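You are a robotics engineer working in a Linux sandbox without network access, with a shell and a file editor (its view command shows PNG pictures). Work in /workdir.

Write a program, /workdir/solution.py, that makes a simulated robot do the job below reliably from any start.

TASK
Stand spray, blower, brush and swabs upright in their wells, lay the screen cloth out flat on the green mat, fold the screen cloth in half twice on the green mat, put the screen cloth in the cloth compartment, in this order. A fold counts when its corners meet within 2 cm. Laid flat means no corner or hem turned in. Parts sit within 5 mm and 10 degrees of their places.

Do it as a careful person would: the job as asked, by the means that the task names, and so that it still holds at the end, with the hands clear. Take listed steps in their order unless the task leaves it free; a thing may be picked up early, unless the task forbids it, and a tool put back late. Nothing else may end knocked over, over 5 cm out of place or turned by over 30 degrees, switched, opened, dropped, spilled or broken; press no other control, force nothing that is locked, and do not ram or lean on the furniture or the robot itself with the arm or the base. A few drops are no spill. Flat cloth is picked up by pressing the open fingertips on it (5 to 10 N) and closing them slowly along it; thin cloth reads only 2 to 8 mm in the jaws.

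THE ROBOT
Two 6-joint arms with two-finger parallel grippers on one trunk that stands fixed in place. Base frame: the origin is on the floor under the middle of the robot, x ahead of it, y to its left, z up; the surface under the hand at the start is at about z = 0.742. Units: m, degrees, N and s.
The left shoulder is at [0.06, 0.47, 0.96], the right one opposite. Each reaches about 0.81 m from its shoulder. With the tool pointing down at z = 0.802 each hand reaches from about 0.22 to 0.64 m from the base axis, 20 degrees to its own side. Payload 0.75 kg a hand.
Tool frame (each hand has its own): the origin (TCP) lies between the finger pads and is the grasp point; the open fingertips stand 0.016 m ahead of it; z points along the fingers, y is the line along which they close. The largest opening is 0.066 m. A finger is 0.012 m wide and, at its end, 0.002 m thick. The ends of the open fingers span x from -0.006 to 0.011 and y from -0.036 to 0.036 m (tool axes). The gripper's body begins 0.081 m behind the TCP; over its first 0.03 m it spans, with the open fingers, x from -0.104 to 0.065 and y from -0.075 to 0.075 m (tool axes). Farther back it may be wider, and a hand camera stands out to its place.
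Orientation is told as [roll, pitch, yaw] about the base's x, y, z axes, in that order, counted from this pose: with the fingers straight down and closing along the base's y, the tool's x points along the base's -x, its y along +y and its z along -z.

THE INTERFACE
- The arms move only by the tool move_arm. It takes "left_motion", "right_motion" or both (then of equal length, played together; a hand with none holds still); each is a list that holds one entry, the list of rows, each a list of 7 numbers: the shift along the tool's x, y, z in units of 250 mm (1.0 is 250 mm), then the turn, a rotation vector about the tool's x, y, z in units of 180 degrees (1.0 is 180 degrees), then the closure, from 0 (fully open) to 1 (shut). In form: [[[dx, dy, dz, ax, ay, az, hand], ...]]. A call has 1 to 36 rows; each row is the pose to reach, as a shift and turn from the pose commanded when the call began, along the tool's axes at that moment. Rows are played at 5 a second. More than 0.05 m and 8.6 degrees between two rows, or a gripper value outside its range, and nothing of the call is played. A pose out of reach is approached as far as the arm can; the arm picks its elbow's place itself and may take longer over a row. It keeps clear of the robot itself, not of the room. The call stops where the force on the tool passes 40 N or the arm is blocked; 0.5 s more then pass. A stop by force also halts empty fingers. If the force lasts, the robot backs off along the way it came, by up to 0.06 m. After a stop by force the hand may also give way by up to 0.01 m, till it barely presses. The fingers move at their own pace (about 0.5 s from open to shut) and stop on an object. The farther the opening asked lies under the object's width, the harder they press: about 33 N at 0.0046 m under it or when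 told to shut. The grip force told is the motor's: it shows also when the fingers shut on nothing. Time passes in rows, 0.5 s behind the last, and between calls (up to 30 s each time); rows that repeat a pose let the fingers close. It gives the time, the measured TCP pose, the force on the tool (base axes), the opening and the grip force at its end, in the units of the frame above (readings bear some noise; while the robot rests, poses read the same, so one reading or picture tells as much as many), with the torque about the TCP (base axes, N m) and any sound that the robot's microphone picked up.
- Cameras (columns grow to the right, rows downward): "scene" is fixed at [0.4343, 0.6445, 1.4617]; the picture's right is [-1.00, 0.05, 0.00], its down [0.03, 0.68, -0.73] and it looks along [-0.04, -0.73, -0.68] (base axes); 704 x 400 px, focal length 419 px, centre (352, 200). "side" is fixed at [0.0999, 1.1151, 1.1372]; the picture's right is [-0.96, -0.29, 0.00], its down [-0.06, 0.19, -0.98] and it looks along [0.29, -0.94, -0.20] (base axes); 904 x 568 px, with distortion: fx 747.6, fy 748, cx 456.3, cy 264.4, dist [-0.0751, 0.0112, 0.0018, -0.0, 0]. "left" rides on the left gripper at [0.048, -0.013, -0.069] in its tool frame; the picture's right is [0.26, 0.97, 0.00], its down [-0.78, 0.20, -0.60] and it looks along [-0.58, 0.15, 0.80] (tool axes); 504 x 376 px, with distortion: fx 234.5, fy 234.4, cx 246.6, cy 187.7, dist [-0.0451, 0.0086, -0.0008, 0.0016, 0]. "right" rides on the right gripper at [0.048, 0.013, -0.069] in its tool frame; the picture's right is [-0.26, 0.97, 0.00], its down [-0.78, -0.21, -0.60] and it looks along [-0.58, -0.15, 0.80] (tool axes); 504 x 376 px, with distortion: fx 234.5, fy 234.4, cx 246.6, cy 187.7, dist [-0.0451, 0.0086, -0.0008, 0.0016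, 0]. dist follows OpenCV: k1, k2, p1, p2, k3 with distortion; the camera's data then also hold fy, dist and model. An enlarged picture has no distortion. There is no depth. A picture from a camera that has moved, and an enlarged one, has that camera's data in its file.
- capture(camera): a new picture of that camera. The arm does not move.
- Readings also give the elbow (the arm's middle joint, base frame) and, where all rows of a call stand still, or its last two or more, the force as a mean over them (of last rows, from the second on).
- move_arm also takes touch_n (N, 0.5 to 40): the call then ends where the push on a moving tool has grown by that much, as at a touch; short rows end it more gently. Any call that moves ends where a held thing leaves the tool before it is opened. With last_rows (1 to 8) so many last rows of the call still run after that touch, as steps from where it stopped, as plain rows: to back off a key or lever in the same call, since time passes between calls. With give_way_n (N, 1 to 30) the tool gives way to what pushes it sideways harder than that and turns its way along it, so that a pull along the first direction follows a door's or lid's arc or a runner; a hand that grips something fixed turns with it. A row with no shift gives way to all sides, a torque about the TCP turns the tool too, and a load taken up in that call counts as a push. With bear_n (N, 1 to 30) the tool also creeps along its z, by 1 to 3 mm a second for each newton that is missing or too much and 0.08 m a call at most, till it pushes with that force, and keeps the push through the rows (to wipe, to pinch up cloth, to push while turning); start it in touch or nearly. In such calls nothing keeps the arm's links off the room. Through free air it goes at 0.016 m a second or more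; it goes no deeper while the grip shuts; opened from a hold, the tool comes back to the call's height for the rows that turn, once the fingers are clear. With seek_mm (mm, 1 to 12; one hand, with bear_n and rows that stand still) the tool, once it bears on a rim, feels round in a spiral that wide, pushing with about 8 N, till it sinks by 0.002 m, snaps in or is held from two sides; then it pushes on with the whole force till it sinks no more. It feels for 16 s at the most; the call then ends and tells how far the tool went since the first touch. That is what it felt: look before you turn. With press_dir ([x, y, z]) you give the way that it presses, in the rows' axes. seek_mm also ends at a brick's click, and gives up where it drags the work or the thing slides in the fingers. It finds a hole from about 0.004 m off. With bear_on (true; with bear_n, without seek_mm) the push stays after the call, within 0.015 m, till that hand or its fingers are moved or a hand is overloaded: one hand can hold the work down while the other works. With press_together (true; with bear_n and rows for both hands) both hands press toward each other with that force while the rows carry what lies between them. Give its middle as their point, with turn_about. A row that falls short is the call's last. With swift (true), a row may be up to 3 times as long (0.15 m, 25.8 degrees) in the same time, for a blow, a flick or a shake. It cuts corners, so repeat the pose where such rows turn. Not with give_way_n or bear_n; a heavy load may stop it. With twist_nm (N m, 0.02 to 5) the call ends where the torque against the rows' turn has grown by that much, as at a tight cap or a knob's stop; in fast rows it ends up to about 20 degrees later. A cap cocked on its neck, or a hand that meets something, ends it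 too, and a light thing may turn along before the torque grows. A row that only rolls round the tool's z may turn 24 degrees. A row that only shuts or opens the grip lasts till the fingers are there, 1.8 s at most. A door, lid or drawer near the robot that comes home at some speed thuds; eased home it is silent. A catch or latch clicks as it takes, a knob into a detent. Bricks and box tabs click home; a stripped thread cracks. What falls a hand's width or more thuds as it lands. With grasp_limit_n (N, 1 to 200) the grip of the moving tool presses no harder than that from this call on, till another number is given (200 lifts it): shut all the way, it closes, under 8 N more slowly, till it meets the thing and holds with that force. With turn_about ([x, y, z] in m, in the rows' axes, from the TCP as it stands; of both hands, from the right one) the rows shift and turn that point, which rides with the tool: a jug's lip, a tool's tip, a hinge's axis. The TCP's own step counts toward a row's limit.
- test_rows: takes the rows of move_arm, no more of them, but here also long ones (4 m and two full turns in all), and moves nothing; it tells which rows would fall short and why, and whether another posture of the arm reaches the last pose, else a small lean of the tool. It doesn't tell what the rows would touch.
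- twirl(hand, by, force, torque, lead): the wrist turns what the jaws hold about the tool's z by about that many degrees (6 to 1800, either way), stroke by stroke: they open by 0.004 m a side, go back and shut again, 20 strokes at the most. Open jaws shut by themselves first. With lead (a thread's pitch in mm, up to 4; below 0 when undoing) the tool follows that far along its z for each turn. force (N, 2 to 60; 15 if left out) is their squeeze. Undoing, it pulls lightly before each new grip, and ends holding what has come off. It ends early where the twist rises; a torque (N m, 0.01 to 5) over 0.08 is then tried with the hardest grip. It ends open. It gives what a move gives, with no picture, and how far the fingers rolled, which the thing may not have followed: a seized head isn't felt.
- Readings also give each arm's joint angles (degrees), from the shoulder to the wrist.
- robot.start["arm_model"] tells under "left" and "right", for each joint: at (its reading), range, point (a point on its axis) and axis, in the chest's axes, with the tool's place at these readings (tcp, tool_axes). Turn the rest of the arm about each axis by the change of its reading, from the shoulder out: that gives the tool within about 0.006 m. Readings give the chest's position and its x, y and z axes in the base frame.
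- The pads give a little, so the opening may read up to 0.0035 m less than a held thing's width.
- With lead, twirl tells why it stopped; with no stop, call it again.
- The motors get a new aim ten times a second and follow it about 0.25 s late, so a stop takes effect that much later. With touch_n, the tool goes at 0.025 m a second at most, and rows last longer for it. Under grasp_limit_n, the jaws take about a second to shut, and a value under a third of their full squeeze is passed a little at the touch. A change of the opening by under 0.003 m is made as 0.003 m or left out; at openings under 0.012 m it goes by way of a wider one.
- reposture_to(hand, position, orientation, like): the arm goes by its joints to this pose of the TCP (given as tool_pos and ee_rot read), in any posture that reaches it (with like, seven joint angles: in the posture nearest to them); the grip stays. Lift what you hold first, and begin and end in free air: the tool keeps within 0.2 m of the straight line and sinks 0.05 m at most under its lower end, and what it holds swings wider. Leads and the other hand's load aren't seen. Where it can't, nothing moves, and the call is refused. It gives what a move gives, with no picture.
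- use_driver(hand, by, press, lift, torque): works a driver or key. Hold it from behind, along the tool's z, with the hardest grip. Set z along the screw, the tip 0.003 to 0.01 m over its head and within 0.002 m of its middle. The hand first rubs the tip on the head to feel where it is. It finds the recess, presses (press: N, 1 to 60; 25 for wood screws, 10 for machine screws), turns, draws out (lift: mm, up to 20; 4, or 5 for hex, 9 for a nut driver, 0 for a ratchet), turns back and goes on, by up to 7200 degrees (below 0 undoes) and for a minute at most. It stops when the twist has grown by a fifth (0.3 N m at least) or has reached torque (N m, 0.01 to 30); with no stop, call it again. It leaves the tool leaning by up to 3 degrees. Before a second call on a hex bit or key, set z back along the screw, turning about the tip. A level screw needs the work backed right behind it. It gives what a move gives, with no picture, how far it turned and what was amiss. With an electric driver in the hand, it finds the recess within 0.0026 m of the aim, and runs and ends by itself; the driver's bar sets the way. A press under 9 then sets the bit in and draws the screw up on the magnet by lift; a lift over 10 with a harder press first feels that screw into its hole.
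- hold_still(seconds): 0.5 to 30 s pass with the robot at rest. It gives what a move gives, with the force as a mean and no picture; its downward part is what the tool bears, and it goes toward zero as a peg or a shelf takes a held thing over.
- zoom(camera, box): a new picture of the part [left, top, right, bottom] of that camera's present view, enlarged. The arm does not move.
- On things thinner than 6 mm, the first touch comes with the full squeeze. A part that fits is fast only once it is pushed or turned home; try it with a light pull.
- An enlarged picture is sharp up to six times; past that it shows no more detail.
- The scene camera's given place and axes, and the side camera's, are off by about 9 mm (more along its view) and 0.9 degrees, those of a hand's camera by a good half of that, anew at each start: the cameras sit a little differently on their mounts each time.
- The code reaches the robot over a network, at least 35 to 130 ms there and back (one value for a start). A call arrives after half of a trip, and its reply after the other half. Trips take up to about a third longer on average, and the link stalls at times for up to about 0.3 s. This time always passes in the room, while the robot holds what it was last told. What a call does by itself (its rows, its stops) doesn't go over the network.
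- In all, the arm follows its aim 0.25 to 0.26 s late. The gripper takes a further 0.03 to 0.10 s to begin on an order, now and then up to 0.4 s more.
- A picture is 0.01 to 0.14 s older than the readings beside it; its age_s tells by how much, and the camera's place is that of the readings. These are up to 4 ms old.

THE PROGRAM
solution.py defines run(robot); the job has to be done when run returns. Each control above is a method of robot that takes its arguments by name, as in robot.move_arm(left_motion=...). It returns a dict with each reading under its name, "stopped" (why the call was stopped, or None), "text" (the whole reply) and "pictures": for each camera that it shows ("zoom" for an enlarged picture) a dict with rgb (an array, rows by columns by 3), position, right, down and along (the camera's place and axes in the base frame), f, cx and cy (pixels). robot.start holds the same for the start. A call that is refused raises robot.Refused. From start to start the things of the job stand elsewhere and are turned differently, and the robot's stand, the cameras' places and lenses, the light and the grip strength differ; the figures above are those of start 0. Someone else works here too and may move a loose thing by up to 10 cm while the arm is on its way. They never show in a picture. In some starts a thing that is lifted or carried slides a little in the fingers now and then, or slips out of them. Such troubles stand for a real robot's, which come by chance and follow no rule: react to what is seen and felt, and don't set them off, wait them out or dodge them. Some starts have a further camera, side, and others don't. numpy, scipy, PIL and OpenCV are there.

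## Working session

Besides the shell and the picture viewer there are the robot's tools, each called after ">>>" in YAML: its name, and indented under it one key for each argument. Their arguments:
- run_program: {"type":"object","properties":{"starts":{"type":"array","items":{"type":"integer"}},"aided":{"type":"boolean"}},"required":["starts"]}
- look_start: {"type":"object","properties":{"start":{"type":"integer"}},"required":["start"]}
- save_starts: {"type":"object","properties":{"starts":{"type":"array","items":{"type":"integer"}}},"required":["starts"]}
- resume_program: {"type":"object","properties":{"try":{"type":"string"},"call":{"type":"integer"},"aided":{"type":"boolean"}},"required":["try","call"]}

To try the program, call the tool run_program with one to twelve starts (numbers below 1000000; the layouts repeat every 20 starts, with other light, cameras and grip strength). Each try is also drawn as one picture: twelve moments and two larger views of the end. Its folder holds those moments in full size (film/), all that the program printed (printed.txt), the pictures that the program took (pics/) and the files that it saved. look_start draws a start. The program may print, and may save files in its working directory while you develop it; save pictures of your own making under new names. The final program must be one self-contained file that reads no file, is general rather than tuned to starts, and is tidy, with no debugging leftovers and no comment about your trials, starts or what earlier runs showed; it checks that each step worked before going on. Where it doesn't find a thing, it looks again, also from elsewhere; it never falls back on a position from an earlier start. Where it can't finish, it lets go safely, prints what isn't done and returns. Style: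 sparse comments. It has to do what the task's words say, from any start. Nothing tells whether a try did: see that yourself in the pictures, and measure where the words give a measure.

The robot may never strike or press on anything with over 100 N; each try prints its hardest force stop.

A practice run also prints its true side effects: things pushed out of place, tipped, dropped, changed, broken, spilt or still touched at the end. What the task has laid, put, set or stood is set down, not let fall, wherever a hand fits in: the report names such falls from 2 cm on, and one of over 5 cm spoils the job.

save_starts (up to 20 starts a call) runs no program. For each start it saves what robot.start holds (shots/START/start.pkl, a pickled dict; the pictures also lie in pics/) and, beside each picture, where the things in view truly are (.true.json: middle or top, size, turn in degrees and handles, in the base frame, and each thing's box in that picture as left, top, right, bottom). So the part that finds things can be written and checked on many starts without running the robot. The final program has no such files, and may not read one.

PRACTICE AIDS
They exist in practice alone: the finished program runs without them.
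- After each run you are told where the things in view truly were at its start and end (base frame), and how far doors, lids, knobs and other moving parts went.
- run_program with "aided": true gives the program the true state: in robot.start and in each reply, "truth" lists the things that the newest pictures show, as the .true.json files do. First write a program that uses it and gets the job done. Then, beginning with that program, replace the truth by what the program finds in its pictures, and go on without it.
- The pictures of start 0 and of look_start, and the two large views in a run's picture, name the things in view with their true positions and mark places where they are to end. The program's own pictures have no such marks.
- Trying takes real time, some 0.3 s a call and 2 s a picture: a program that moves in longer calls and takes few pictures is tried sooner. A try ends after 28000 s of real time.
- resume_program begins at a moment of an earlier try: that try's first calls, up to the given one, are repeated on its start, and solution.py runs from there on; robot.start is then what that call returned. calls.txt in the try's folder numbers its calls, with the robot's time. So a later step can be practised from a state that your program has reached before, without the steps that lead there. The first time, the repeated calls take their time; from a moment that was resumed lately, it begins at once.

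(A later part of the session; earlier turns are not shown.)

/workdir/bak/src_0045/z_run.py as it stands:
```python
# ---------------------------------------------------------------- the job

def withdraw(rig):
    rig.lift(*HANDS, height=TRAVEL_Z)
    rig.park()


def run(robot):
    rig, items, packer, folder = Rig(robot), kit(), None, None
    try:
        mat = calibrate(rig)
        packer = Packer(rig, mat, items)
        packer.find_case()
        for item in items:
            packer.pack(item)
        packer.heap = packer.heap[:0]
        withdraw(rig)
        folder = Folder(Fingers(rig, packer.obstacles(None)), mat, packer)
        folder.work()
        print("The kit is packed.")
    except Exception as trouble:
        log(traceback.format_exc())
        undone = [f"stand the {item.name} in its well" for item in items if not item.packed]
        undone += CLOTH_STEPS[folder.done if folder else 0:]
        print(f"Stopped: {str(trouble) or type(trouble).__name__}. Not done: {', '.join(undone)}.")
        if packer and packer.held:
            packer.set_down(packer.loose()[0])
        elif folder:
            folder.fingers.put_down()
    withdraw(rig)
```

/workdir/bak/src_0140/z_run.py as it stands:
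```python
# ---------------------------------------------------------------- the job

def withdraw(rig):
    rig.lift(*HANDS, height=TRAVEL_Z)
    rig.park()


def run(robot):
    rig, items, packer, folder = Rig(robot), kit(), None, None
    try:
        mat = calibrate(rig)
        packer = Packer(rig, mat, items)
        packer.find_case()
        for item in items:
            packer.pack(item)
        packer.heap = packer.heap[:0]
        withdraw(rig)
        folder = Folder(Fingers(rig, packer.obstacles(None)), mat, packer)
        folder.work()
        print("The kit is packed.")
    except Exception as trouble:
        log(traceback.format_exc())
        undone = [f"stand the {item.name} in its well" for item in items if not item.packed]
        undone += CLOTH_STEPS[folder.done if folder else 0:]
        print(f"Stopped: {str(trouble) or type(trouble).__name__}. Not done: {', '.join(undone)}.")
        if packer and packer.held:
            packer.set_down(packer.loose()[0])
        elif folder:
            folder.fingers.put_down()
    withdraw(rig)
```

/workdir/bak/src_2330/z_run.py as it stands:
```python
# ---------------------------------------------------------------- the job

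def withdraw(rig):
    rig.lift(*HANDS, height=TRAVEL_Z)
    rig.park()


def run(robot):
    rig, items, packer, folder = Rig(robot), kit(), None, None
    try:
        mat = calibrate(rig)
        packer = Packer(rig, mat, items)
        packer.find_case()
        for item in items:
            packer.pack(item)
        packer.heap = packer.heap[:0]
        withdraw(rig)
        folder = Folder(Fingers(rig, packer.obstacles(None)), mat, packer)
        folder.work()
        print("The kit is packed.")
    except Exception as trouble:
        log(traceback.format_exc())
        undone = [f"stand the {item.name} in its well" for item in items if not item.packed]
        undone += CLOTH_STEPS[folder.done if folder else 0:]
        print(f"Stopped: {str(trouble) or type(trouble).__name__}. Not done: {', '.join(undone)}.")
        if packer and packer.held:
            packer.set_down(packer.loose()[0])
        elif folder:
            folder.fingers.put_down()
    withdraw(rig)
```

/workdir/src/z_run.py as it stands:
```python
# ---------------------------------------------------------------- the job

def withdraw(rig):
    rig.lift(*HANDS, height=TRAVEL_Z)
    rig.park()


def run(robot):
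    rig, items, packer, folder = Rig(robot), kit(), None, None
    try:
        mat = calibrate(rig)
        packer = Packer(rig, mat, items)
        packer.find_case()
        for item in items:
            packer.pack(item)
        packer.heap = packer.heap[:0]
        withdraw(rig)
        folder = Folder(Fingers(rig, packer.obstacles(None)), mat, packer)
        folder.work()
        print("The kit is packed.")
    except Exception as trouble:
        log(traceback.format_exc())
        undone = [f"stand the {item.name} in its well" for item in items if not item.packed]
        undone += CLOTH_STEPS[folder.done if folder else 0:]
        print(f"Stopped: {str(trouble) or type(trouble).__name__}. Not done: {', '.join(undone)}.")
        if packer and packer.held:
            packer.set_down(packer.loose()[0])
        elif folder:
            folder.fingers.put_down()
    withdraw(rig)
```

>>> run_program:
  starts: [120,121,122,123,124,125,126,127,128,129,130,131]
  aided: true

```text
start 120: the program ran to its end; ended at 807 s after 494 calls; force stops 0; side effects: none; picture: runs/128_start120/film.png
truly, at the start (base frame, m): spray bottle middle [0.667, 0.201, 0.799], turned -78.0 degrees; air blower middle [0.616, 0.314, 0.802], turned 141.0 degrees; dust brush middle [0.564, 0.133, 0.795], turned -72.0 degrees; swab tube middle [0.46, 0.172, 0.784], turned -87.0 degrees; screen cloth middle [0.347, 0.143, 0.762], its own corners [[0.318, 0.245, 0.741], [0.346, 0.139, 0.741], [0.427, 0.106, 0.752], [0.297, 0.167, 0.741]], 21% lying open; green mat top [0.46, -0.12, 0.742], turned 90.0 degrees; cloth compartment top [0.386, -0.455, 0.744], turned -90.0 degrees; sound lead middle [0.376, 0.575, 0.743]; video plug middle [0.511, 0.671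, 0.746], turned -90.0 degrees; sound plug middle [0.513, 0.546, 0.745], turned -90.0 degrees; network lead middle [0.376, 0.45, 0.743]; network plug middle [0.512, 0.479, 0.747], turned -90.0 degrees; kit case middle [0.42, -0.455, 0.754], turned -90.0 degrees
truly, at the end (base frame, m): spray bottle middle [0.523, -0.38, 0.803], turned -110.0 degrees; air blower middle [0.523, -0.438, 0.806], turned 100.0 degrees; dust brush middle [0.52, -0.489, 0.799], turned -97.0 degrees; swab tube middle [0.522, -0.534, 0.788], turned -110.0 degrees; screen cloth middle [0.385, -0.446, 0.748], its own corners [[0.448, -0.378, 0.751], [0.45, -0.37, 0.747], [0.451, -0.368, 0.749], [0.446, -0.369, 0.75]], 27% lying open; green mat top [0.46, -0.12, 0.742], turned 90.0 degrees; cloth compartment top [0.386, -0.455, 0.744], turned -90.0 degrees; network lead middle [0.376, 0.45, 0.743]; kit case middle [0.42, -0.455, 0.754], turned -90.0 degrees; sound plug middle [0.513, 0.546, 0.745], turned -90.0 degrees; network plug middle [0.512, 0.479, 0.747], turned -90.0 degrees; network plug middle [0.512, 0.421, 0.747], turned -90.0 degrees

start 121: the program ran to its end; ended at 861 s after 498 calls; force stops 0; side effects: none; picture: runs/128_start121/film.png
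truly, at the start (base frame, m): spray bottle middle [0.466, 0.31, 0.799], turned -100.0 degrees; air blower middle [0.622, 0.128, 0.802], turned -150.0 degrees; dust brush middle [0.497, 0.107, 0.795], turned -90.0 degrees; swab tube middle [0.604, 0.2, 0.784], turned 38.0 degrees; screen cloth middle [0.379, 0.17, 0.76], its own corners [[0.34, 0.275, 0.741], [0.375, 0.176, 0.741], [0.485, 0.111, 0.741], [0.295, 0.143, 0.741]], 23% lying open; green mat top [0.46, -0.17, 0.742], turned 90.0 degrees; cloth compartment top [0.386, -0.505, 0.744], turned -90.0 degrees; network lead middle [0.376, 0.4, 0.743]; network plug middle [0.512, 0.371, 0.747], turned -90.0 degrees; network plug middle [0.512, 0.429, 0.747], turned -90.0 degrees; sound plug middle [0.513, 0.496, 0.745], turned -90.0 degrees; sound lead middle [0.376, 0.525, 0.743]
truly, at the end (base frame, m): spray bottle middle [0.523, -0.429, 0.803], turned -140.0 degrees; air blower middle [0.523, -0.487, 0.806], turned 170.0 degrees; dust brush middle [0.522, -0.538, 0.799], turned -109.0 degrees; swab tube middle [0.523, -0.582, 0.788], turned 8.0 degrees; screen cloth middle [0.389, -0.488, 0.75], its own corners [[0.43, -0.407, 0.762], [0.452, -0.445, 0.75], [0.466, -0.408, 0.745], [0.466, -0.425, 0.752]], 27% lying open; green mat top [0.46, -0.17, 0.742], turned 90.0 degrees; cloth compartment top [0.387, -0.505, 0.744], turned -90.0 degrees; kit case middle [0.421, -0.505, 0.754], turned -90.0 degrees; network lead middle [0.376, 0.4, 0.743]; sound plug middle [0.513, 0.496, 0.745], turned -90.0 degrees; network plug middle [0.512, 0.371, 0.747], turned -90.0 degrees

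start 122: the program ran to its end; ended at 697 s after 414 calls; force stops 0; side effects: none; picture: runs/128_start122/film.png
truly, at the start (base frame, m): spray bottle middle [0.622, 0.301, 0.799], turned -46.0 degrees; air blower middle [0.555, 0.181, 0.802], turned -169.0 degrees; dust brush middle [0.467, 0.151, 0.795], turned -76.0 degrees; swab tube middle [0.473, 0.258, 0.784], turned -111.0 degrees; screen cloth middle [0.406, 0.124, 0.761], its own corners [[0.362, 0.216, 0.741], [0.391, 0.118, 0.741], [0.504, 0.02, 0.743], [0.357, 0.138, 0.741]], 22% lying open; green mat top [0.46, -0.12, 0.742], turned 90.0 degrees; cloth compartment top [0.386, -0.455, 0.744], turned -90.0 degrees; sound lead middle [0.376, 0.575, 0.743]; video plug middle [0.511, 0.671, 0.746], turned -90.0 degrees; sound plug middle [0.513, 0.604, 0.745], turned -90.0 degrees; sound plug middle [0.513, 0.546, 0.745], turned -90.0 degrees; network lead middle [0.376, 0.45, 0.743]; network plug middle [0.512, 0.479, 0.747], turned -90.0 degrees; network plug middle [0.512, 0.421, 0.747], turned -90.0 degrees
truly, at the end (base frame, m): spray bottle middle [0.523, -0.379, 0.803], turned -85.0 degrees; air blower middle [0.52, -0.437, 0.806], turned 163.0 degrees; dust brush middle [0.521, -0.488, 0.799], turned -143.0 degrees; swab tube middle [0.52, -0.532, 0.788], turned -142.0 degrees; screen cloth middle [0.384, -0.445, 0.749], its own corners [[0.449, -0.373, 0.756], [0.447, -0.375, 0.745], [0.45, -0.373, 0.747], [0.445, -0.362, 0.745]], 26% lying open; green mat top [0.46, -0.12, 0.742], turned 90.0 degrees; cloth compartment top [0.386, -0.455, 0.744], turned -90.0 degrees; sound lead middle [0.376, 0.575, 0.743]; network lead middle [0.376, 0.45, 0.743];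 kit case middle [0.42, -0.455, 0.754], turned -90.0 degrees; sound plug middle [0.513, 0.546, 0.745], turned -90.0 degrees; network plug middle [0.512, 0.479, 0.747], turned -90.0 degrees; network plug middle [0.512, 0.421, 0.747], turned -90.0 degrees; video plug middle [0.511, 0.671, 0.746], turned -90.0 degrees

start 123: the program ran to its end; ended at 830 s after 498 calls; force stops 0; side effects: none; picture: runs/128_start123/film.png
truly, at the start (base frame, m): spray bottle middle [0.587, 0.405, 0.799], turned 30.0 degrees; air blower middle [0.556, 0.25, 0.802], turned 142.0 degrees; dust brush middle [0.546, 0.136, 0.795], turned -71.0 degrees; swab tube middle [0.594, 0.329, 0.784], turned -126.0 degrees; screen cloth middle [0.371, 0.139, 0.762], its own corners [[0.394, 0.254, 0.744], [0.358, 0.152, 0.741], [0.444, 0.033, 0.743], [0.347, 0.194, 0.773]], 19% lying open; green mat top [0.46, -0.12, 0.742], turned 90.0 degrees; cloth compartment top [0.386, -0.455, 0.744], turned -90.0 degrees; network lead middle [0.376, 0.45, 0.743]; network plug middle [0.512, 0.421, 0.747], turned -90.0 degrees; network plug middle [0.512, 0.479, 0.747], turned -90.0 degrees
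truly, at the end (base frame, m): spray bottle middle [0.52, -0.379, 0.803], turned -115.0 degrees; air blower middle [0.52, -0.435, 0.806], turned 95.0 degrees; dust brush middle [0.521, -0.488, 0.799], turned -93.0 degrees; swab tube middle [0.523, -0.532, 0.788], turned -168.0 degrees; screen cloth middle [0.389, -0.458, 0.749], its own corners [[0.452, -0.388, 0.746], [0.457, -0.392, 0.76], [0.452, -0.379, 0.748], [0.454, -0.389, 0.747]], 26% lying open; green mat top [0.46, -0.12, 0.742], turned 90.0 degrees; cloth compartment top [0.386, -0.455, 0.744], turned -90.0 degrees; sound lead middle [0.376, 0.575, 0.743]; network lead middle [0.376, 0.45, 0.743]; kit case middle [0.42, -0.455, 0.754], turned -90.0 degrees; sound plug middle [0.513, 0.546, 0.745], turned -90.0 degrees; network plug middle [0.512, 0.479, 0.747], turned -90.0 degrees; sound plug middle [0.513, 0.604, 0.745], turned -90.0 degrees; network plug middle [0.512, 0.421, 0.747], turned -90.0 degrees; video plug middle [0.51, 0.671, 0.746], turned -90.0 degrees

start 124: the program ran to its end; ended at 1191 s after 705 calls; force stops 0; side effects: none; picture: runs/128_start124/film.png
truly, at the start (base frame, m): spray bottle middle [0.539, 0.2, 0.799], turned 152.0 degrees; air blower middle [0.7, 0.21, 0.802], turned 141.0 degrees; dust brush middle [0.565, 0.129, 0.795], turned -95.0 degrees; swab tube middle [0.646, 0.371, 0.784], turned 161.0 degrees; screen cloth middle [0.386, 0.252, 0.762], its own corners [[0.398, 0.365, 0.745], [0.395, 0.245, 0.741], [0.474, 0.177, 0.741], [0.362, 0.299, 0.772]], 19% lying open; green mat top [0.46, -0.12, 0.742], turned 90.0 degrees; cloth compartment top [0.386, -0.455, 0.744], turned -90.0 degrees; sound lead middle [0.376, 0.575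, 0.743]; video plug middle [0.511, 0.671, 0.746], turned -90.0 degrees; sound plug middle [0.513, 0.604, 0.745], turned -90.0 degrees; sound plug middle [0.513, 0.546, 0.745], turned -90.0 degrees; network lead middle [0.376, 0.45, 0.743]; kit case middle [0.42, -0.455, 0.754], turned -90.0 degrees; network plug middle [0.512, 0.479, 0.747], turned -90.0 degrees
truly, at the end (base frame, m): spray bottle middle [0.522, -0.38, 0.803], turned 125.0 degrees; air blower middle [0.523, -0.437, 0.806], turned 105.0 degrees; dust brush middle [0.522, -0.489, 0.799], turned -117.0 degrees; swab tube middle [0.521, -0.533, 0.788], turned 55.0 degrees; screen cloth middle [0.394, -0.444, 0.748], its own corners [[0.464, -0.372, 0.749], [0.461, -0.384, 0.752], [0.465, -0.375, 0.745], [0.469, -0.377, 0.749]], 27% lying open; green mat top [0.46, -0.12, 0.742], turned 90.0 degrees; cloth compartment top [0.386, -0.455, 0.744], turned -90.0 degrees; sound lead middle [0.376, 0.575, 0.743]; network lead middle [0.376, 0.45, 0.743]; kit case middle [0.42, -0.455, 0.754], turned -90.0 degrees; sound plug middle [0.513, 0.546, 0.745], turned -90.0 degrees; network plug middle [0.512, 0.479, 0.747], turned -90.0 degrees; sound plug middle [0.513, 0.604, 0.745], turned -90.0 degrees; network plug middle [0.512, 0.421, 0.747], turned -90.0 degrees; video plug middle [0.511, 0.671, 0.746], turned -90.0 degrees

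start 125: the program ran to its end; ended at 1484 s after 859 calls; force stops 0; side effects: none; picture: runs/128_start125/film.png
truly, at the start (base frame, m): spray bottle middle [0.608, 0.289, 0.799], turned -21.0 degrees; air blower middle [0.385, 0.338, 0.802], turned -163.0 degrees; dust brush middle [0.471, 0.133, 0.795], turned -77.0 degrees; swab tube middle [0.618, 0.217, 0.784], turned -69.0 degrees; screen cloth middle [0.353, 0.117, 0.76], its own corners [[0.288, 0.214, 0.741], [0.345, 0.133, 0.741], [0.463, 0.035, 0.743], [0.346, 0.149, 0.782]], 20% lying open; green mat top [0.46, -0.12, 0.742], turned 90.0 degrees; cloth compartment top [0.386, -0.455, 0.744], turned -90.0 degrees; sound lead middle [0.376, 0.575, 0.743]; video plug middle [0.511, 0.671, 0.746], turned -90.0 degrees; sound plug middle [0.513, 0.604, 0.745], turned -90.0 degrees; sound plug middle [0.513, 0.546, 0.745], turned -90.0 degrees; network lead middle [0.376, 0.45, 0.743]; network plug middle [0.512, 0.479, 0.747], turned -90.0 degrees
truly, at the end (base frame, m): spray bottle middle [0.521, -0.379, 0.803], turned -18.0 degrees; air blower middle [0.523, -0.438, 0.806], turned -152.0 degrees; dust brush middle [0.52, -0.49, 0.799], turned -93.0 degrees; swab tube middle [0.521, -0.534, 0.788], turned -76.0 degrees; screen cloth middle [0.428, -0.098, 0.744], its own corners [[0.572, -0.246, 0.743], [0.294, -0.231, 0.743], [0.281, 0.052, 0.743], [0.556, 0.023, 0.743]], 97% lying open; green mat top [0.46, -0.12, 0.742], turned 90.0 degrees; cloth compartment top [0.386, -0.455, 0.744], turned -90.0 degrees; sound lead middle [0.376, 0.575, 0.743]; network lead middle [0.376, 0.45, 0.743]; kit case middle [0.42, -0.455, 0.754], turned -90.0 degrees; sound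 plug middle [0.513, 0.546, 0.745], turned -90.0 degrees; network plug middle [0.512, 0.479, 0.747], turned -90.0 degrees; sound plug middle [0.513, 0.604, 0.745], turned -90.0 degrees; network plug middle [0.512, 0.421, 0.747], turned -90.0 degrees; video plug middle [0.511, 0.671, 0.746], turned -90.0 degrees

start 126: the program ran to its end; ended at 883 s after 519 calls; force stops 0; side effects: none; picture: runs/128_start126/film.png
truly, at the start (base frame, m): spray bottle middle [0.511, 0.248, 0.799], turned 91.0 degrees; air blower middle [0.671, 0.175, 0.802], turned -88.0 degrees; dust brush middle [0.542, 0.131, 0.795], turned -78.0 degrees; swab tube middle [0.482, 0.164, 0.784], turned -115.0 degrees; screen cloth middle [0.394, 0.191, 0.761], its own corners [[0.369, 0.303, 0.741], [0.384, 0.193, 0.741], [0.502, 0.096, 0.755], [0.329, 0.212, 0.741]], 23% lying open; green mat top [0.46, -0.12, 0.742], turned 90.0 degrees; cloth compartment top [0.386, -0.455, 0.744], turned -90.0 degrees; network lead middle [0.376, 0.45, 0.743]; network plug middle [0.512, 0.421, 0.747], turned -90.0 degrees; kit case middle [0.42, -0.455, 0.754], turned -90.0 degrees
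truly, at the end (base frame, m): spray bottle middle [0.522, -0.379, 0.803], turned 61.0 degrees; air blower middle [0.523, -0.436, 0.806], turned -102.0 degrees; dust brush middle [0.521, -0.49, 0.799], turned -54.0 degrees; swab tube middle [0.523, -0.534, 0.788], turned -45.0 degrees; screen cloth middle [0.394, -0.44, 0.748], its own corners [[0.459, -0.367, 0.745], [0.463, -0.366, 0.746], [0.461, -0.366, 0.751], [0.455, -0.371, 0.764]], 26% lying open; green mat top [0.46, -0.12, 0.742], turned 90.0 degrees; cloth compartment top [0.386, -0.455, 0.744], turned -90.0 degrees; sound lead middle [0.376, 0.575, 0.743]; network lead middle [0.376, 0.45, 0.743]; kit case middle [0.42, -0.455, 0.754], turned -90.0 degrees; sound plug middle [0.513, 0.546, 0.745], turned -90.0 degrees; network plug middle [0.512, 0.479, 0.747], turned -90.0 degrees; sound plug middle [0.513, 0.604, 0.745], turned -90.0 degrees; network plug middle [0.512, 0.421, 0.747], turned -90.0 degrees

start 127: the program ran to its end; ended at 758 s after 461 calls; force stops 0; side effects: none; picture: runs/128_start127/film.png
truly, at the start (base frame, m): spray bottle middle [0.421, 0.344, 0.799], turned -60.0 degrees; air blower middle [0.539, 0.226, 0.802], turned 24.0 degrees; dust brush middle [0.641, 0.108, 0.795], turned -87.0 degrees; swab tube middle [0.662, 0.193, 0.784], turned 82.0 degrees; screen cloth middle [0.324, 0.168, 0.757], its own corners [[0.279, 0.259, 0.741], [0.33, 0.174, 0.741], [0.408, 0.109, 0.741], [0.229, 0.13, 0.741]], 26% lying open; green mat top [0.46, -0.12, 0.742], turned 90.0 degrees; cloth compartment top [0.386, -0.455, 0.744], turned -90.0 degrees; sound lead middle [0.376, 0.575, 0.743]; video plug middle [0.51, 0.671, 0.746], turned -90.0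 degrees; sound plug middle [0.513, 0.604, 0.745], turned -90.0 degrees; sound plug middle [0.513, 0.546, 0.745], turned -90.0 degrees; network lead middle [0.376, 0.45, 0.743]; network plug middle [0.512, 0.479, 0.747], turned -90.0 degrees; network plug middle [0.512, 0.421, 0.747], turned -90.0 degrees
truly, at the end (base frame, m): spray bottle middle [0.52, -0.379, 0.803], turned -99.0 degrees; air blower middle [0.52, -0.435, 0.806], turned -6.0 degrees; dust brush middle [0.522, -0.488, 0.799], turned -111.0 degrees; swab tube middle [0.523, -0.531, 0.788], turned 50.0 degrees; screen cloth middle [0.387, -0.449, 0.748], its own corners [[0.448, -0.369, 0.752], [0.445, -0.38, 0.753], [0.447, -0.372, 0.746], [0.45, -0.37, 0.749]], 26% lying open; green mat top [0.46, -0.12, 0.742], turned 90.0 degrees; cloth compartment top [0.386, -0.455, 0.744], turned -90.0 degrees; sound lead middle [0.376, 0.575, 0.743]; network lead middle [0.376, 0.45, 0.743]; kit case middle [0.42, -0.455, 0.754], turned -90.0 degrees; sound plug middle [0.513, 0.546, 0.745], turned -90.0 degrees; network plug middle [0.512, 0.479, 0.747], turned -90.0 degrees; sound plug middle [0.513, 0.604, 0.745], turned -90.0 degrees; network plug middle [0.512, 0.421, 0.747], turned -90.0 degrees

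start 128: the program ran to its end; ended at 735 s after 440 calls; force stops 0; side effects: none; picture: runs/128_start128/film.png
truly, at the start (base frame, m): spray bottle middle [0.529, 0.25, 0.799], turned 21.0 degrees; air blower middle [0.437, 0.358, 0.802], turned 87.0 degrees; dust brush middle [0.542, 0.117, 0.795], turned -76.0 degrees; swab tube middle [0.477, 0.109, 0.784], turned -175.0 degrees; screen cloth middle [0.305, 0.168, 0.761], its own corners [[0.322, 0.279, 0.745], [0.31, 0.159, 0.741], [0.4, 0.09, 0.741], [0.287, 0.235, 0.78]], 20% lying open; green mat top [0.46, -0.12, 0.742], turned 90.0 degrees; cloth compartment top [0.386, -0.455, 0.744], turned -90.0 degrees; sound lead middle [0.376, 0.575, 0.743]; video plug middle [0.51, 0.671, 0.746], turned -90.0 degrees; sound plug middle [0.513, 0.604, 0.745], turned -90.0 degrees; sound plug middle [0.513, 0.546, 0.745], turned -90.0 degrees; network lead middle [0.376, 0.45, 0.743]; network plug middle [0.512, 0.479, 0.747], turned -90.0 degrees; network plug middle [0.512, 0.421, 0.747], turned -90.0 degrees
truly, at the end (base frame, m): spray bottle middle [0.522, -0.381, 0.803], turned -9.0 degrees; air blower middle [0.521, -0.438, 0.806], turned 45.0 degrees; dust brush middle [0.521, -0.49, 0.799], turned 4.0 degrees; swab tube middle [0.521, -0.533, 0.788], turned 170.0 degrees; screen cloth middle [0.385, -0.456, 0.749], its own corners [[0.447, -0.386, 0.748], [0.441, -0.372, 0.745], [0.439, -0.37, 0.746], [0.444, -0.39, 0.745]], 26% lying open; green mat top [0.46, -0.12, 0.742], turned 90.0 degrees; cloth compartment top [0.386, -0.455, 0.744], turned -90.0 degrees; sound lead middle [0.376, 0.575, 0.743]; network lead middle [0.376, 0.45, 0.743]; kit case middle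 [0.42, -0.455, 0.754], turned -90.0 degrees; sound plug middle [0.513, 0.546, 0.745], turned -90.0 degrees; network plug middle [0.512, 0.479, 0.747], turned -90.0 degrees; sound plug middle [0.513, 0.604, 0.745], turned -90.0 degrees; network plug middle [0.512, 0.421, 0.747], turned -90.0 degrees

start 129: the program ran to its end; ended at 1655 s after 876 calls; force stops 0; side effects: none; picture: runs/128_start129/film.png
truly, at the start (base frame, m): spray bottle middle [0.465, 0.302, 0.799], turned 101.0 degrees; air blower middle [0.516, 0.177, 0.802], turned 6.0 degrees; dust brush middle [0.504, 0.112, 0.795], turned -82.0 degrees; swab tube middle [0.601, 0.192, 0.784], turned 33.0 degrees; screen cloth middle [0.349, 0.184, 0.759], its own corners [[0.36, 0.303, 0.744], [0.319, 0.194, 0.741], [0.433, 0.111, 0.759], [0.302, 0.237, 0.743]], 23% lying open; green mat top [0.46, -0.12, 0.742], turned 90.0 degrees; cloth compartment top [0.386, -0.455, 0.744], turned -90.0 degrees; sound lead middle [0.376, 0.575, 0.743]; video plug middle [0.51, 0.671, 0.746], turned -90.0 degrees; sound plug middle [0.513, 0.604, 0.745], turned -90.0 degrees; sound plug middle [0.513, 0.546, 0.745], turned -90.0 degrees; network lead middle [0.376, 0.45, 0.743]; network plug middle [0.512, 0.479, 0.747], turned -90.0 degrees; network plug middle [0.512, 0.421, 0.747], turned -90.0 degrees
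truly, at the end (base frame, m): spray bottle middle [0.523, -0.38, 0.803], turned 64.0 degrees; air blower middle [0.522, -0.437, 0.806], turned -12.0 degrees; dust brush middle [0.522, -0.49, 0.799], turned -99.0 degrees; swab tube middle [0.521, -0.533, 0.788], turned 6.0 degrees; screen cloth middle [0.394, -0.457, 0.749], its own corners [[0.461, -0.379, 0.752], [0.451, -0.407, 0.749], [0.463, -0.393, 0.749], [0.459, -0.398, 0.767]], 27% lying open; green mat top [0.46, -0.12, 0.742], turned 90.0 degrees; cloth compartment top [0.386, -0.455, 0.744], turned -90.0 degrees; sound lead middle [0.376, 0.575, 0.743]; network lead middle [0.376, 0.45, 0.743]; kit case middle [0.42, -0.455, 0.754], turned -90.0 degrees; sound plug middle [0.513, 0.546, 0.745], turned -90.0 degrees; network plug middle [0.512, 0.479, 0.747], turned -90.0 degrees; sound plug middle [0.513, 0.604, 0.745], turned -90.0 degrees; network plug middle [0.512, 0.421, 0.747], turned -90.0 degrees; video plug middle [0.51, 0.671, 0.746], turned -90.0 degrees

start 130: the program ran to its end; ended at 773 s after 486 calls; force stops 0; side effects: none; picture: runs/128_start130/film.png
truly, at the start (base frame, m): spray bottle middle [0.547, 0.281, 0.799], turned 58.0 degrees; air blower middle [0.525, 0.164, 0.802], turned -85.0 degrees; dust brush middle [0.634, 0.127, 0.795], turned -87.0 degrees; swab tube middle [0.465, 0.199, 0.784], turned -129.0 degrees; screen cloth middle [0.342, 0.166, 0.759], its own corners [[0.321, 0.27, 0.741], [0.347, 0.176, 0.741], [0.432, 0.053, 0.743], [0.285, 0.206, 0.771]], 20% lying open; green mat top [0.46, -0.12, 0.742], turned 90.0 degrees; cloth compartment top [0.386, -0.455, 0.744], turned -90.0 degrees; sound lead middle [0.376, 0.575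, 0.743]; video plug middle [0.511, 0.671, 0.746], turned -90.0 degrees; sound plug middle [0.513, 0.604, 0.745], turned -90.0 degrees; sound plug middle [0.513, 0.546, 0.745], turned -90.0 degrees; network lead middle [0.376, 0.45, 0.743]; network plug middle [0.512, 0.479, 0.747], turned -90.0 degrees; network plug middle [0.512, 0.421, 0.747], turned -90.0 degrees
truly, at the end (base frame, m): spray bottle middle [0.522, -0.382, 0.803], turned 24.0 degrees; air blower middle [0.522, -0.438, 0.806], turned -111.0 degrees; dust brush middle [0.522, -0.49, 0.799], turned -114.0 degrees; swab tube middle [0.522, -0.534, 0.788], turned -152.0 degrees; screen cloth middle [0.382, -0.462, 0.749], its own corners [[0.434, -0.379, 0.757], [0.438, -0.385, 0.748], [0.439, -0.383, 0.75], [0.433, -0.372, 0.751]], 26% lying open; green mat top [0.46, -0.12, 0.742], turned 90.0 degrees; cloth compartment top [0.386, -0.455, 0.744], turned -90.0 degrees; sound lead middle [0.376, 0.575, 0.743]; network lead middle [0.376, 0.45, 0.743]; kit case middle [0.42, -0.455, 0.754], turned -90.0 degrees; sound plug middle [0.513, 0.546, 0.745], turned -90.0 degrees; network plug middle [0.512, 0.479, 0.747], turned -90.0 degrees; sound plug middle [0.513, 0.604, 0.745], turned -90.0 degrees; network plug middle [0.512, 0.421, 0.747], turned -90.0 degrees; video plug middle [0.511, 0.671, 0.746], turned -90.0 degrees

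start 131: the program ran to its end; ended at 794 s after 470 calls; force stops 0; side effects: none; picture: runs/128_start131/film.png
truly, at the start (base frame, m): spray bottle middle [0.43, 0.215, 0.799], turned -67.0 degrees; air blower middle [0.679, 0.13, 0.802], turned -82.0 degrees; dust brush middle [0.469, 0.129, 0.795], turned -127.0 degrees; swab tube middle [0.676, 0.291, 0.784], turned 151.0 degrees; screen cloth middle [0.357, 0.145, 0.756], its own corners [[0.335, 0.261, 0.741], [0.371, 0.168, 0.741], [0.459, 0.06, 0.743], [0.278, 0.149, 0.741]], 27% lying open; green mat top [0.46, -0.12, 0.742], turned 90.0 degrees; cloth compartment top [0.386, -0.455, 0.744], turned -90.0 degrees; sound lead middle [0.376, 0.575, 0.743]; video plug middle [0.511, 0.671, 0.746], turned -90.0 degrees; sound plug middle [0.513, 0.604, 0.745], turned -90.0 degrees; sound plug middle [0.513, 0.546, 0.745], turned -90.0 degrees; network lead middle [0.376, 0.45, 0.743]; network plug middle [0.512, 0.479, 0.747], turned -90.0 degrees; kit case middle [0.42, -0.455, 0.754], turned -90.0 degrees; network plug middle [0.512, 0.421, 0.747], turned -90.0 degrees
truly, at the end (base frame, m): spray bottle middle [0.523, -0.379, 0.803], turned -103.0 degrees; air blower middle [0.522, -0.437, 0.806], turned -112.0 degrees; dust brush middle [0.522, -0.49, 0.799], turned -99.0 degrees; swab tube middle [0.522, -0.534, 0.788], turned 81.0 degrees; screen cloth middle [0.39, -0.46, 0.749], its own corners [[0.458, -0.377, 0.753], [0.458, -0.395, 0.748], [0.457, -0.394, 0.745], [0.457, -0.393, 0.754]], 26% lying open; green mat top [0.46, -0.12, 0.742], turned 90.0 degrees; cloth compartment top [0.386, -0.455, 0.744], turned -90.0 degrees; sound lead middle [0.376,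 0.575, 0.743]; network lead middle [0.376, 0.45, 0.743]; kit case middle [0.42, -0.455, 0.754], turned -90.0 degrees; sound plug middle [0.513, 0.546, 0.745], turned -90.0 degrees; network plug middle [0.512, 0.479, 0.747], turned -90.0 degrees; sound plug middle [0.513, 0.604, 0.745], turned -90.0 degrees; network plug middle [0.512, 0.421, 0.747], turned -90.0 degrees; video plug middle [0.511, 0.671, 0.746], turned -90.0 degrees
```

```bash
cd /workdir; python3 dev/sm.py runs/128_* | cut -c1-330
```

```text
tart120 .21 D p3 .52 D p2 .55 p0/2 p2 .8 p2/2 
   n57 c377 1.0 F[1,3,3,2]z[3,1,1,1] m4,5 
   n58 c405 1.0 F[1,2,2,3]z[3,1,1,1] m4,4 p2/2 
   n60 c431 .5 STRIP 3,5 S3.1@26 p2 
   n66 c465 .26 PK29 [[-2,-21,7],[0,7,3],[3,7,5],[0,8,6]] S8.2@24 
   n73 c492 .27 PK10 [[-1,-7,9],[1,1,5],[2,3,7],[-3,2,8]] The kit is packed.
tart121 .23 D p2 .45 D p2 .45 W355 p2 .51 p2/3 .85 p2/2 
   n46 c333 .95 F[-5,-26,1,0]z[2,1,1,6] ! 
   n47 c349 .97 F[-14,-2,-1,0]z[2,1,2,6] m14,6 m14,6 p2/2 
   n49 c382 .99 F[-4,0,2,0]z[2,1,2,6] m6,5 
   n50 c411 1.0 F[-3,0,1,2]z[2,1,2,5] m7,5 p3/3 
   n52 c439 .5 STRIP 16,20 S3.2@25 p2 
   n58 c474 .27 PK40 [[-21,15,4],[6,-6,3],[6,3,1],[8,-13,6]] S1.9@23 
   n65 c496 .27 PK45 [[-24,14,20],[-2,-24,8],[13,13,3],[13,-4,10]] The kit is packed.
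tart122 .22 D p2 .42 W342 p2 .65 p2/2 
   n42 c297 .87 F[-28,-4,-56,-1]z[1,10,6,12] 
   n43 c313 .99 F[-2,-6,-8,0]z[1,10,4,13] m7,10 
   n44 c342 .99 F[1,-1,-1,1]z[1,8,3,9] m8,3 p2/2 
   n46 c369 .52 STRIP 9,10 S4.4@25 
   n49 c389 .26 PK21 [[-3,8,11],[-1,-11,1],[3,-6,2],[0,9,1]] S5.1@25 
   n56 c412 .26 PK16 [[1,-2,14],[-1,-4,3],[2,-2,5],[-3,9,3]] The kit is packed.
tart123 .19 D LOST:approach>shift_in .19 D LOST:approach>shift_in .19 D p2 .44 D p2 .44 W337 p2 .63 p2/2 .84 p2/2 
   n48 c376 .93 F[-46,1,-3,-6]z[1,10,1,17] 
   n49 c394 1.0 F[-2,-1,-3,-2]z[1,10,1,8] m7,5 
   n50 c423 1.0 F[0,0,-4,-1]z[1,10,1,9] m5,5 p2/2 
   n52 c452 .51 STRIP 3,5 S5.2@26 
   n55 c473 .27 PK17 [[-1,-6,3],[0,5,15],[1,8,4],[1,-6,5]] S6.5@22 
   n62 c496 .26 PK18 [[-2,-1,4],[3,-5,18],[-2,8,6],[0,-2,5]] The kit is packed.
tart124 .19 D p2 .37 D p2 .7 W353 p2 .7 NEAR p2/2 
   n43 c319 .98 F[1,-1,-4,-1]z[4,1,1,6] m12,4 
   n44 c343 .98 F[1,0,-2,-1]z[4,1,1,6] m10,5 p2/2 
   n46 c372 .51 STRIP 4,6 S2.8@23 p2 
   n52 c412 .23 PK27 [[0,-7,1],[4,-8,2],[4,0,3],[-9,15,11]] D p3 .64 p2/2 .66 p2/2 
   n57 c494 .95 F[-3,-3,-12,-1]z[1,2,1,8] 
   n58 c510 .97 F[-16,-2,-3,0]z[1,2,1,8] m20,5 m20,5 p2/2 
   n60 c541 .95 F[0,-39,3,0]z[1,1,1,9] 
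   n61 c559 .98 F[-8,-8,1,0]z[1,2,1,7] m18,5 m18,5 p2/2 
   n63 c591 .98 F[-1,0,2,-2]z[1,2,1,8] m8,5 
   n64 c617 .98 F[3,-1,3,0]z[1,2,1,7] m4,5 p2/2 
   n66 c644 .52 STRIP 3,10 S2.4@22 p2 
   n72 c680 .25 PK18 [[-1,3,4],[-6,5,11],[0,-2,1],[6,-7,5]] S7.6@22 
   n79 c703 .27 PK12 [[-1,5,7],[-4,-7,10],[0,2,3],[4,0,7]] The kit is packed.
tart125 .2 D p2 .44 D p2 .39 D p2 .39 D p2 .39 D p3 .39 W354 p2 .58 p2/2 .82 p2/2 
   n48 c421 .97 F[-3,-15,-13,-15]z[1,1,1,1] m11,13 
   n49 c450 1.0 F[-22,-18,-14,-18]z[1,1,1,1] m5,20 p2/2 
   n51 c481 .99 F[-7,-17,-13,-4]z[1,1,1,1] m7,12 
   n52 c511 .99 F[-23,-18,-14,-21]z[1,1,1,1] m5,20 p2.4/3.1 
   n54 c544 .99 F[-25,-18,-13,-18]z[1,1,1,1] m6,21 
   n55 c569 .99 F[-24,-19,-12,-21]z[1,1,1,1] m6,20 p2/2 
   n57 c600 .98 F[-24,-16,-13,-18]z[1,1,1,1] m5,20 
   n58 c625 1.0 F[-23,-18,-14,-20]z[1,1,1,1] m5,20 p2/2 .84 
   n61 c671 .99 F[-25,-17,-13,-21]z[1,1,1,1] m5,19 
   n62 c697 1.0 F[-24,-17,-12,-21]z[1,1,1,1] m5,20 p2/2 
   n64 c729 .99 F[-23,-15,-13,-17]z[1,1,1,1] m6,20 
   n65 c759 .99 F[-22,-17,-12,-18]z[1,1,1,1] m6,20 
   n66 c773 .99 F[-26,-17,-11,-22]z[1,1,1,1] m8,19 p2/2 
   n68 c803 1.0 F[-24,-14,-11,-17]z[1,1,1,1] m5,20 
   n69 c831 .99 F[-24,-16,-11,-18]z[1,1,1,1] m5,20 p2/2 Stopped: the cloth cou
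tart126 .23 D p3 .3 D p3.1 .49 D p2 .51 W361 p2 .56 p2/2 .82 p2/2 
   n46 c358 .92 F[1,-44,2,0]z[1,1,2,10] 
   n47 c372 .98 F[1,1,-9,-2]z[3,1,1,10] m15,5 m15,5 p2/2 
   n49 c403 .98 F[-1,2,0,-3]z[2,1,1,10] m8,5 
   n50 c431 .98 F[-1,2,1,-1]z[2,1,2,10] m7,6 p2/2 
   n52 c459 .51 STRIP 7,9 S2.5@26 p2 
   n58 c494 .25 PK23 [[-2,-2,1],[6,-3,1],[2,3,6],[-6,2,21]] S10.0@24 
   n65 c517 .26 PK20 [[-1,1,3],[4,2,4],[2,2,9],[-5,-4,22]] The kit is packed.
tart127 .26 D p2 .59 W358 p2 .67 p2/3 
   n42 c285 .97 F[0,-3,-3,0]z[1,1,1,1] m15,11 m15,11 p2/2 .84 p2/2 
   n46 c345 1.0 F[2,-1,1,-1]z[1,1,1,2] m6,5 
   n47 c370 1.0 F[2,-2,2,2]z[1,1,1,3] m4,5 p2/2 
   n49 c398 .52 STRIP 5,5 S4.1@25 p2 
   n55 c437 .26 PK9 [[-1,2,6],[-1,0,10],[-2,0,1],[3,-1,4]] S7.8@24 
   n62 c459 .26 PK11 [[1,4,10],[-3,-7,11],[-1,1,4],[3,3,7]] The kit is packed.
tart128 .2 D p2 .32 W350 p3 .61 p2/2 
   n45 c301 1.0 F[2,-7,-4,2]z[4,7,1,1] m13,5 m13,5 
   n46 c319 1.0 F[1,-6,-1,3]z[4,7,1,1] m11,5 
   n47 c351 1.0 F[2,-4,-1,1]z[4,5,1,1] m9,4 p2/2 
   n49 c378 .51 STRIP 8,10 S2.7@22 p2 
   n55 c414 .27 PK26 [[5,-9,5],[-2,6,3],[-3,14,1],[1,-12,1]] S10.5@23 
   n62 c438 .26 PK20 [[4,-6,6],[-2,8,3],[-4,10,4],[1,-10,3]] The kit is packed.
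tart129 .23 D p2 .34 D p3 .32 D p2 .38 D p6.8 .44 D p6.1 .31 D p2 .37 D p3.7 .38 D p2 .44 D p2 .44 W334 p2 .54 p2/2 .34 D p3.1 .5 D p2 .45 D p2 .45 W345 p2 .57 p2/2 .8 p3/2 
   n61 c649 .92 F[-17,-25,-34,-15]z[6,15,1,16] 
   n62 c665 .89 F[-33,-20,-29,-14]z[6,14,1,17] p2/2 .85 p2/2 
   n66 c726 .89 F[-13,-12,-67,-7]z[5,9,1,13] 
   n67 c741 .97 F[-12,-19,-16,-9]z[6,9,1,15] m17,12 m17,12 p2/2 
   n69 c771 .98 F[-11,-14,-13,-7]z[5,9,1,13] m9,12 
   n70 c801 .99 F[-6,-11,-12,-5]z[5,9,1,14] m4,12 p2/2 
   n72 c827 .51 STRIP 7,18 S5.1@23 
   n75 c851 .27 PK31 [[5,15,6],[-7,-15,5],[6,-3,4],[-4,2,25]] S8.8@23 
   n82 c874 .27 PK29 [[3,15,10],[-8,-13,7],[5,1,7],[1,-4,25]] The kit is packed.
tart130 .2 D p8.4 .4 D p2 .51 W374 p2 .65 p2/2 
   n62 c378 1.0 F[0,2,1,-1]z[1,1,5,1] m7,4 
   n63 c405 1.0 F[1,2,1,0]z[1,1,4,1] m6,5 p2/2 
   n65 c434 .5 STRIP 3,7 S6.5@26 
   n68 c455 .27 PK17 [[-5,4,15],[1,-8,4],[3,-6,6],[0,8,7]] S7.7@23 
   n75 c484 .26 PK14 [[-2,1,15],[2,-5,6],[3,-3,8],[-3,8,9]] The kit is packed.
tart131 .27 D p2 .45 W366 p0 p2 .43 p3/2 .65 p2/2 
   n48 c351 .98 F[1,-8,-5,1]z[1,11,4,2] m14,4 m14,4 
   n49 c367 .99 F[2,-5,-4,0]z[1,12,5,2] m9,7 
   n50 c396 .99 F[2,-2,-1,0]z[1,10,5,2] m5,5 p2/2 
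   n52 c425 .51 STRIP 10,12 S4.3@26 
   n55 c445 .26 PK25 [[3,16,6],[2,-9,3],[0,-7,1],[-4,0,15]] S3.2@23 
   n62 c468 .26 PK18 [[1,13,11],[1,-5,6],[-1,-4,3],[-1,-3,12]] The kit is packed.
```

```bash
cd /workdir && ls src dev bak && wc -l src/*.py && cat dev/build.py
```

```text
bak:
final_0145.py
src_0045
src_0140
src_1130
src_1430
src_1545
src_1740
src_2000
src_2030
src_2330

dev:
__pycache__
base0.py
build.py
cal0.pkl
cal2.pkl
cal5.pkl
cal8.pkl
cam0.py
cl.py
cl.sh
cls.py
corners.py
devtools.py
ears.py
ed.py
fit0.py
fit1.py
fit2.py
fit3.py
fit4.py
grid.py
lib.py
mock.py
mont.py
off.py
old_flatten.py
sheet.py
show.sh
sm.py
t1.py
t10.py
t11.py
t12.py
t13.py
t14.py
t15.py
t16.py
t17.py
t18.py
t19.py
t2.py
t20.py
t21.py
t22.py
t23.py
t24.py
t25.py
t26.py
t27.py
t28.py
t29.py
t3.py
t30.py
t4.py
t5.py
t6.py
t7.py
t8.py
t9.py
vary.py
views.py
vs.py
x1.py
x10.py
x11.py
x12.py
x13.py
x14.py
x15.py
x16.py
x17.py
x18.py
x19.py
x2.py
x20.py
x21.py
x22.py
x23.py
x24.py
x25.py
x26.py
x27.py
x28.py
x29.py
x3.py
x30.py
x31.py
x32.py
x33.py
x34.py
x35.py
x36.py
x37.py
x38.py
x39.py
x4.py
x40.py
x41.py
x42.py
x43.py
x44.py
x45.py
x5.py
x6.py
x7.py
x8.py
x9.py
xlib.py
xs.sh

src:
a_geometry.py
b_arms.py
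c_calibration.py
d_items.py
e_sheet.py
f_wells.py
g_fingers.py
h_spread.py
i_folds.py
z_run.py
   206 src/a_geometry.py
   410 src/b_arms.py
   189 src/c_calibration.py
   295 src/d_items.py
   172 src/e_sheet.py
   399 src/f_wells.py
   150 src/g_fingers.py
   284 src/h_spread.py
   134 src/i_folds.py
    30 src/z_run.py
  2269 total
"""build.py: final; build.py dev: the same with logging; build.py lib; build.py dev/xN.py"""
import sys,glob,re,ast
parts=sorted(glob.glob('/workdir/src/[a-y]_*.py'))
mode=sys.argv[1] if len(sys.argv)>1 else 'final'
lib='\n\n'.join(open(p).read() for p in parts)
open('/workdir/dev/lib.py','w').write(lib+'\nlog=print\ndef note(*a,**k): pass\n')
run=open('/workdir/src/z_run.py').read()
pre=open('/workdir/dev/devtools.py').read()+'\n\n'+open('/workdir/dev/xlib.py').read()+'\n\n'
if mode=='final':
    out='\n'.join(l for l in (lib+'\n\n'+run).split('\n') if not re.match(r'\s*(log\(|note\(|\w+\.views = )',l)); ast.parse(out)
elif mode=='dev':
    run=run.replace('Rig(robot)','Rig(Spy(robot))').replace('        packer = Packer(','        checkpoint("cal", rig, mat=mat)\n        packer = Packer(')
    run=run.replace('        folder = Folder(','        checkpoint("items", rig, mat=mat, case=packer.case)\n        folder = Folder(')
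    out=lib+'\n\n'+pre+open('/workdir/dev/vary.py').read()+'\n\n'+run
elif mode!='lib': out=lib+'\n\n'+pre+run.split('def run(')[0]+open(mode).read()
if mode!='lib': open('/workdir/solution.py','w').write(out)
```

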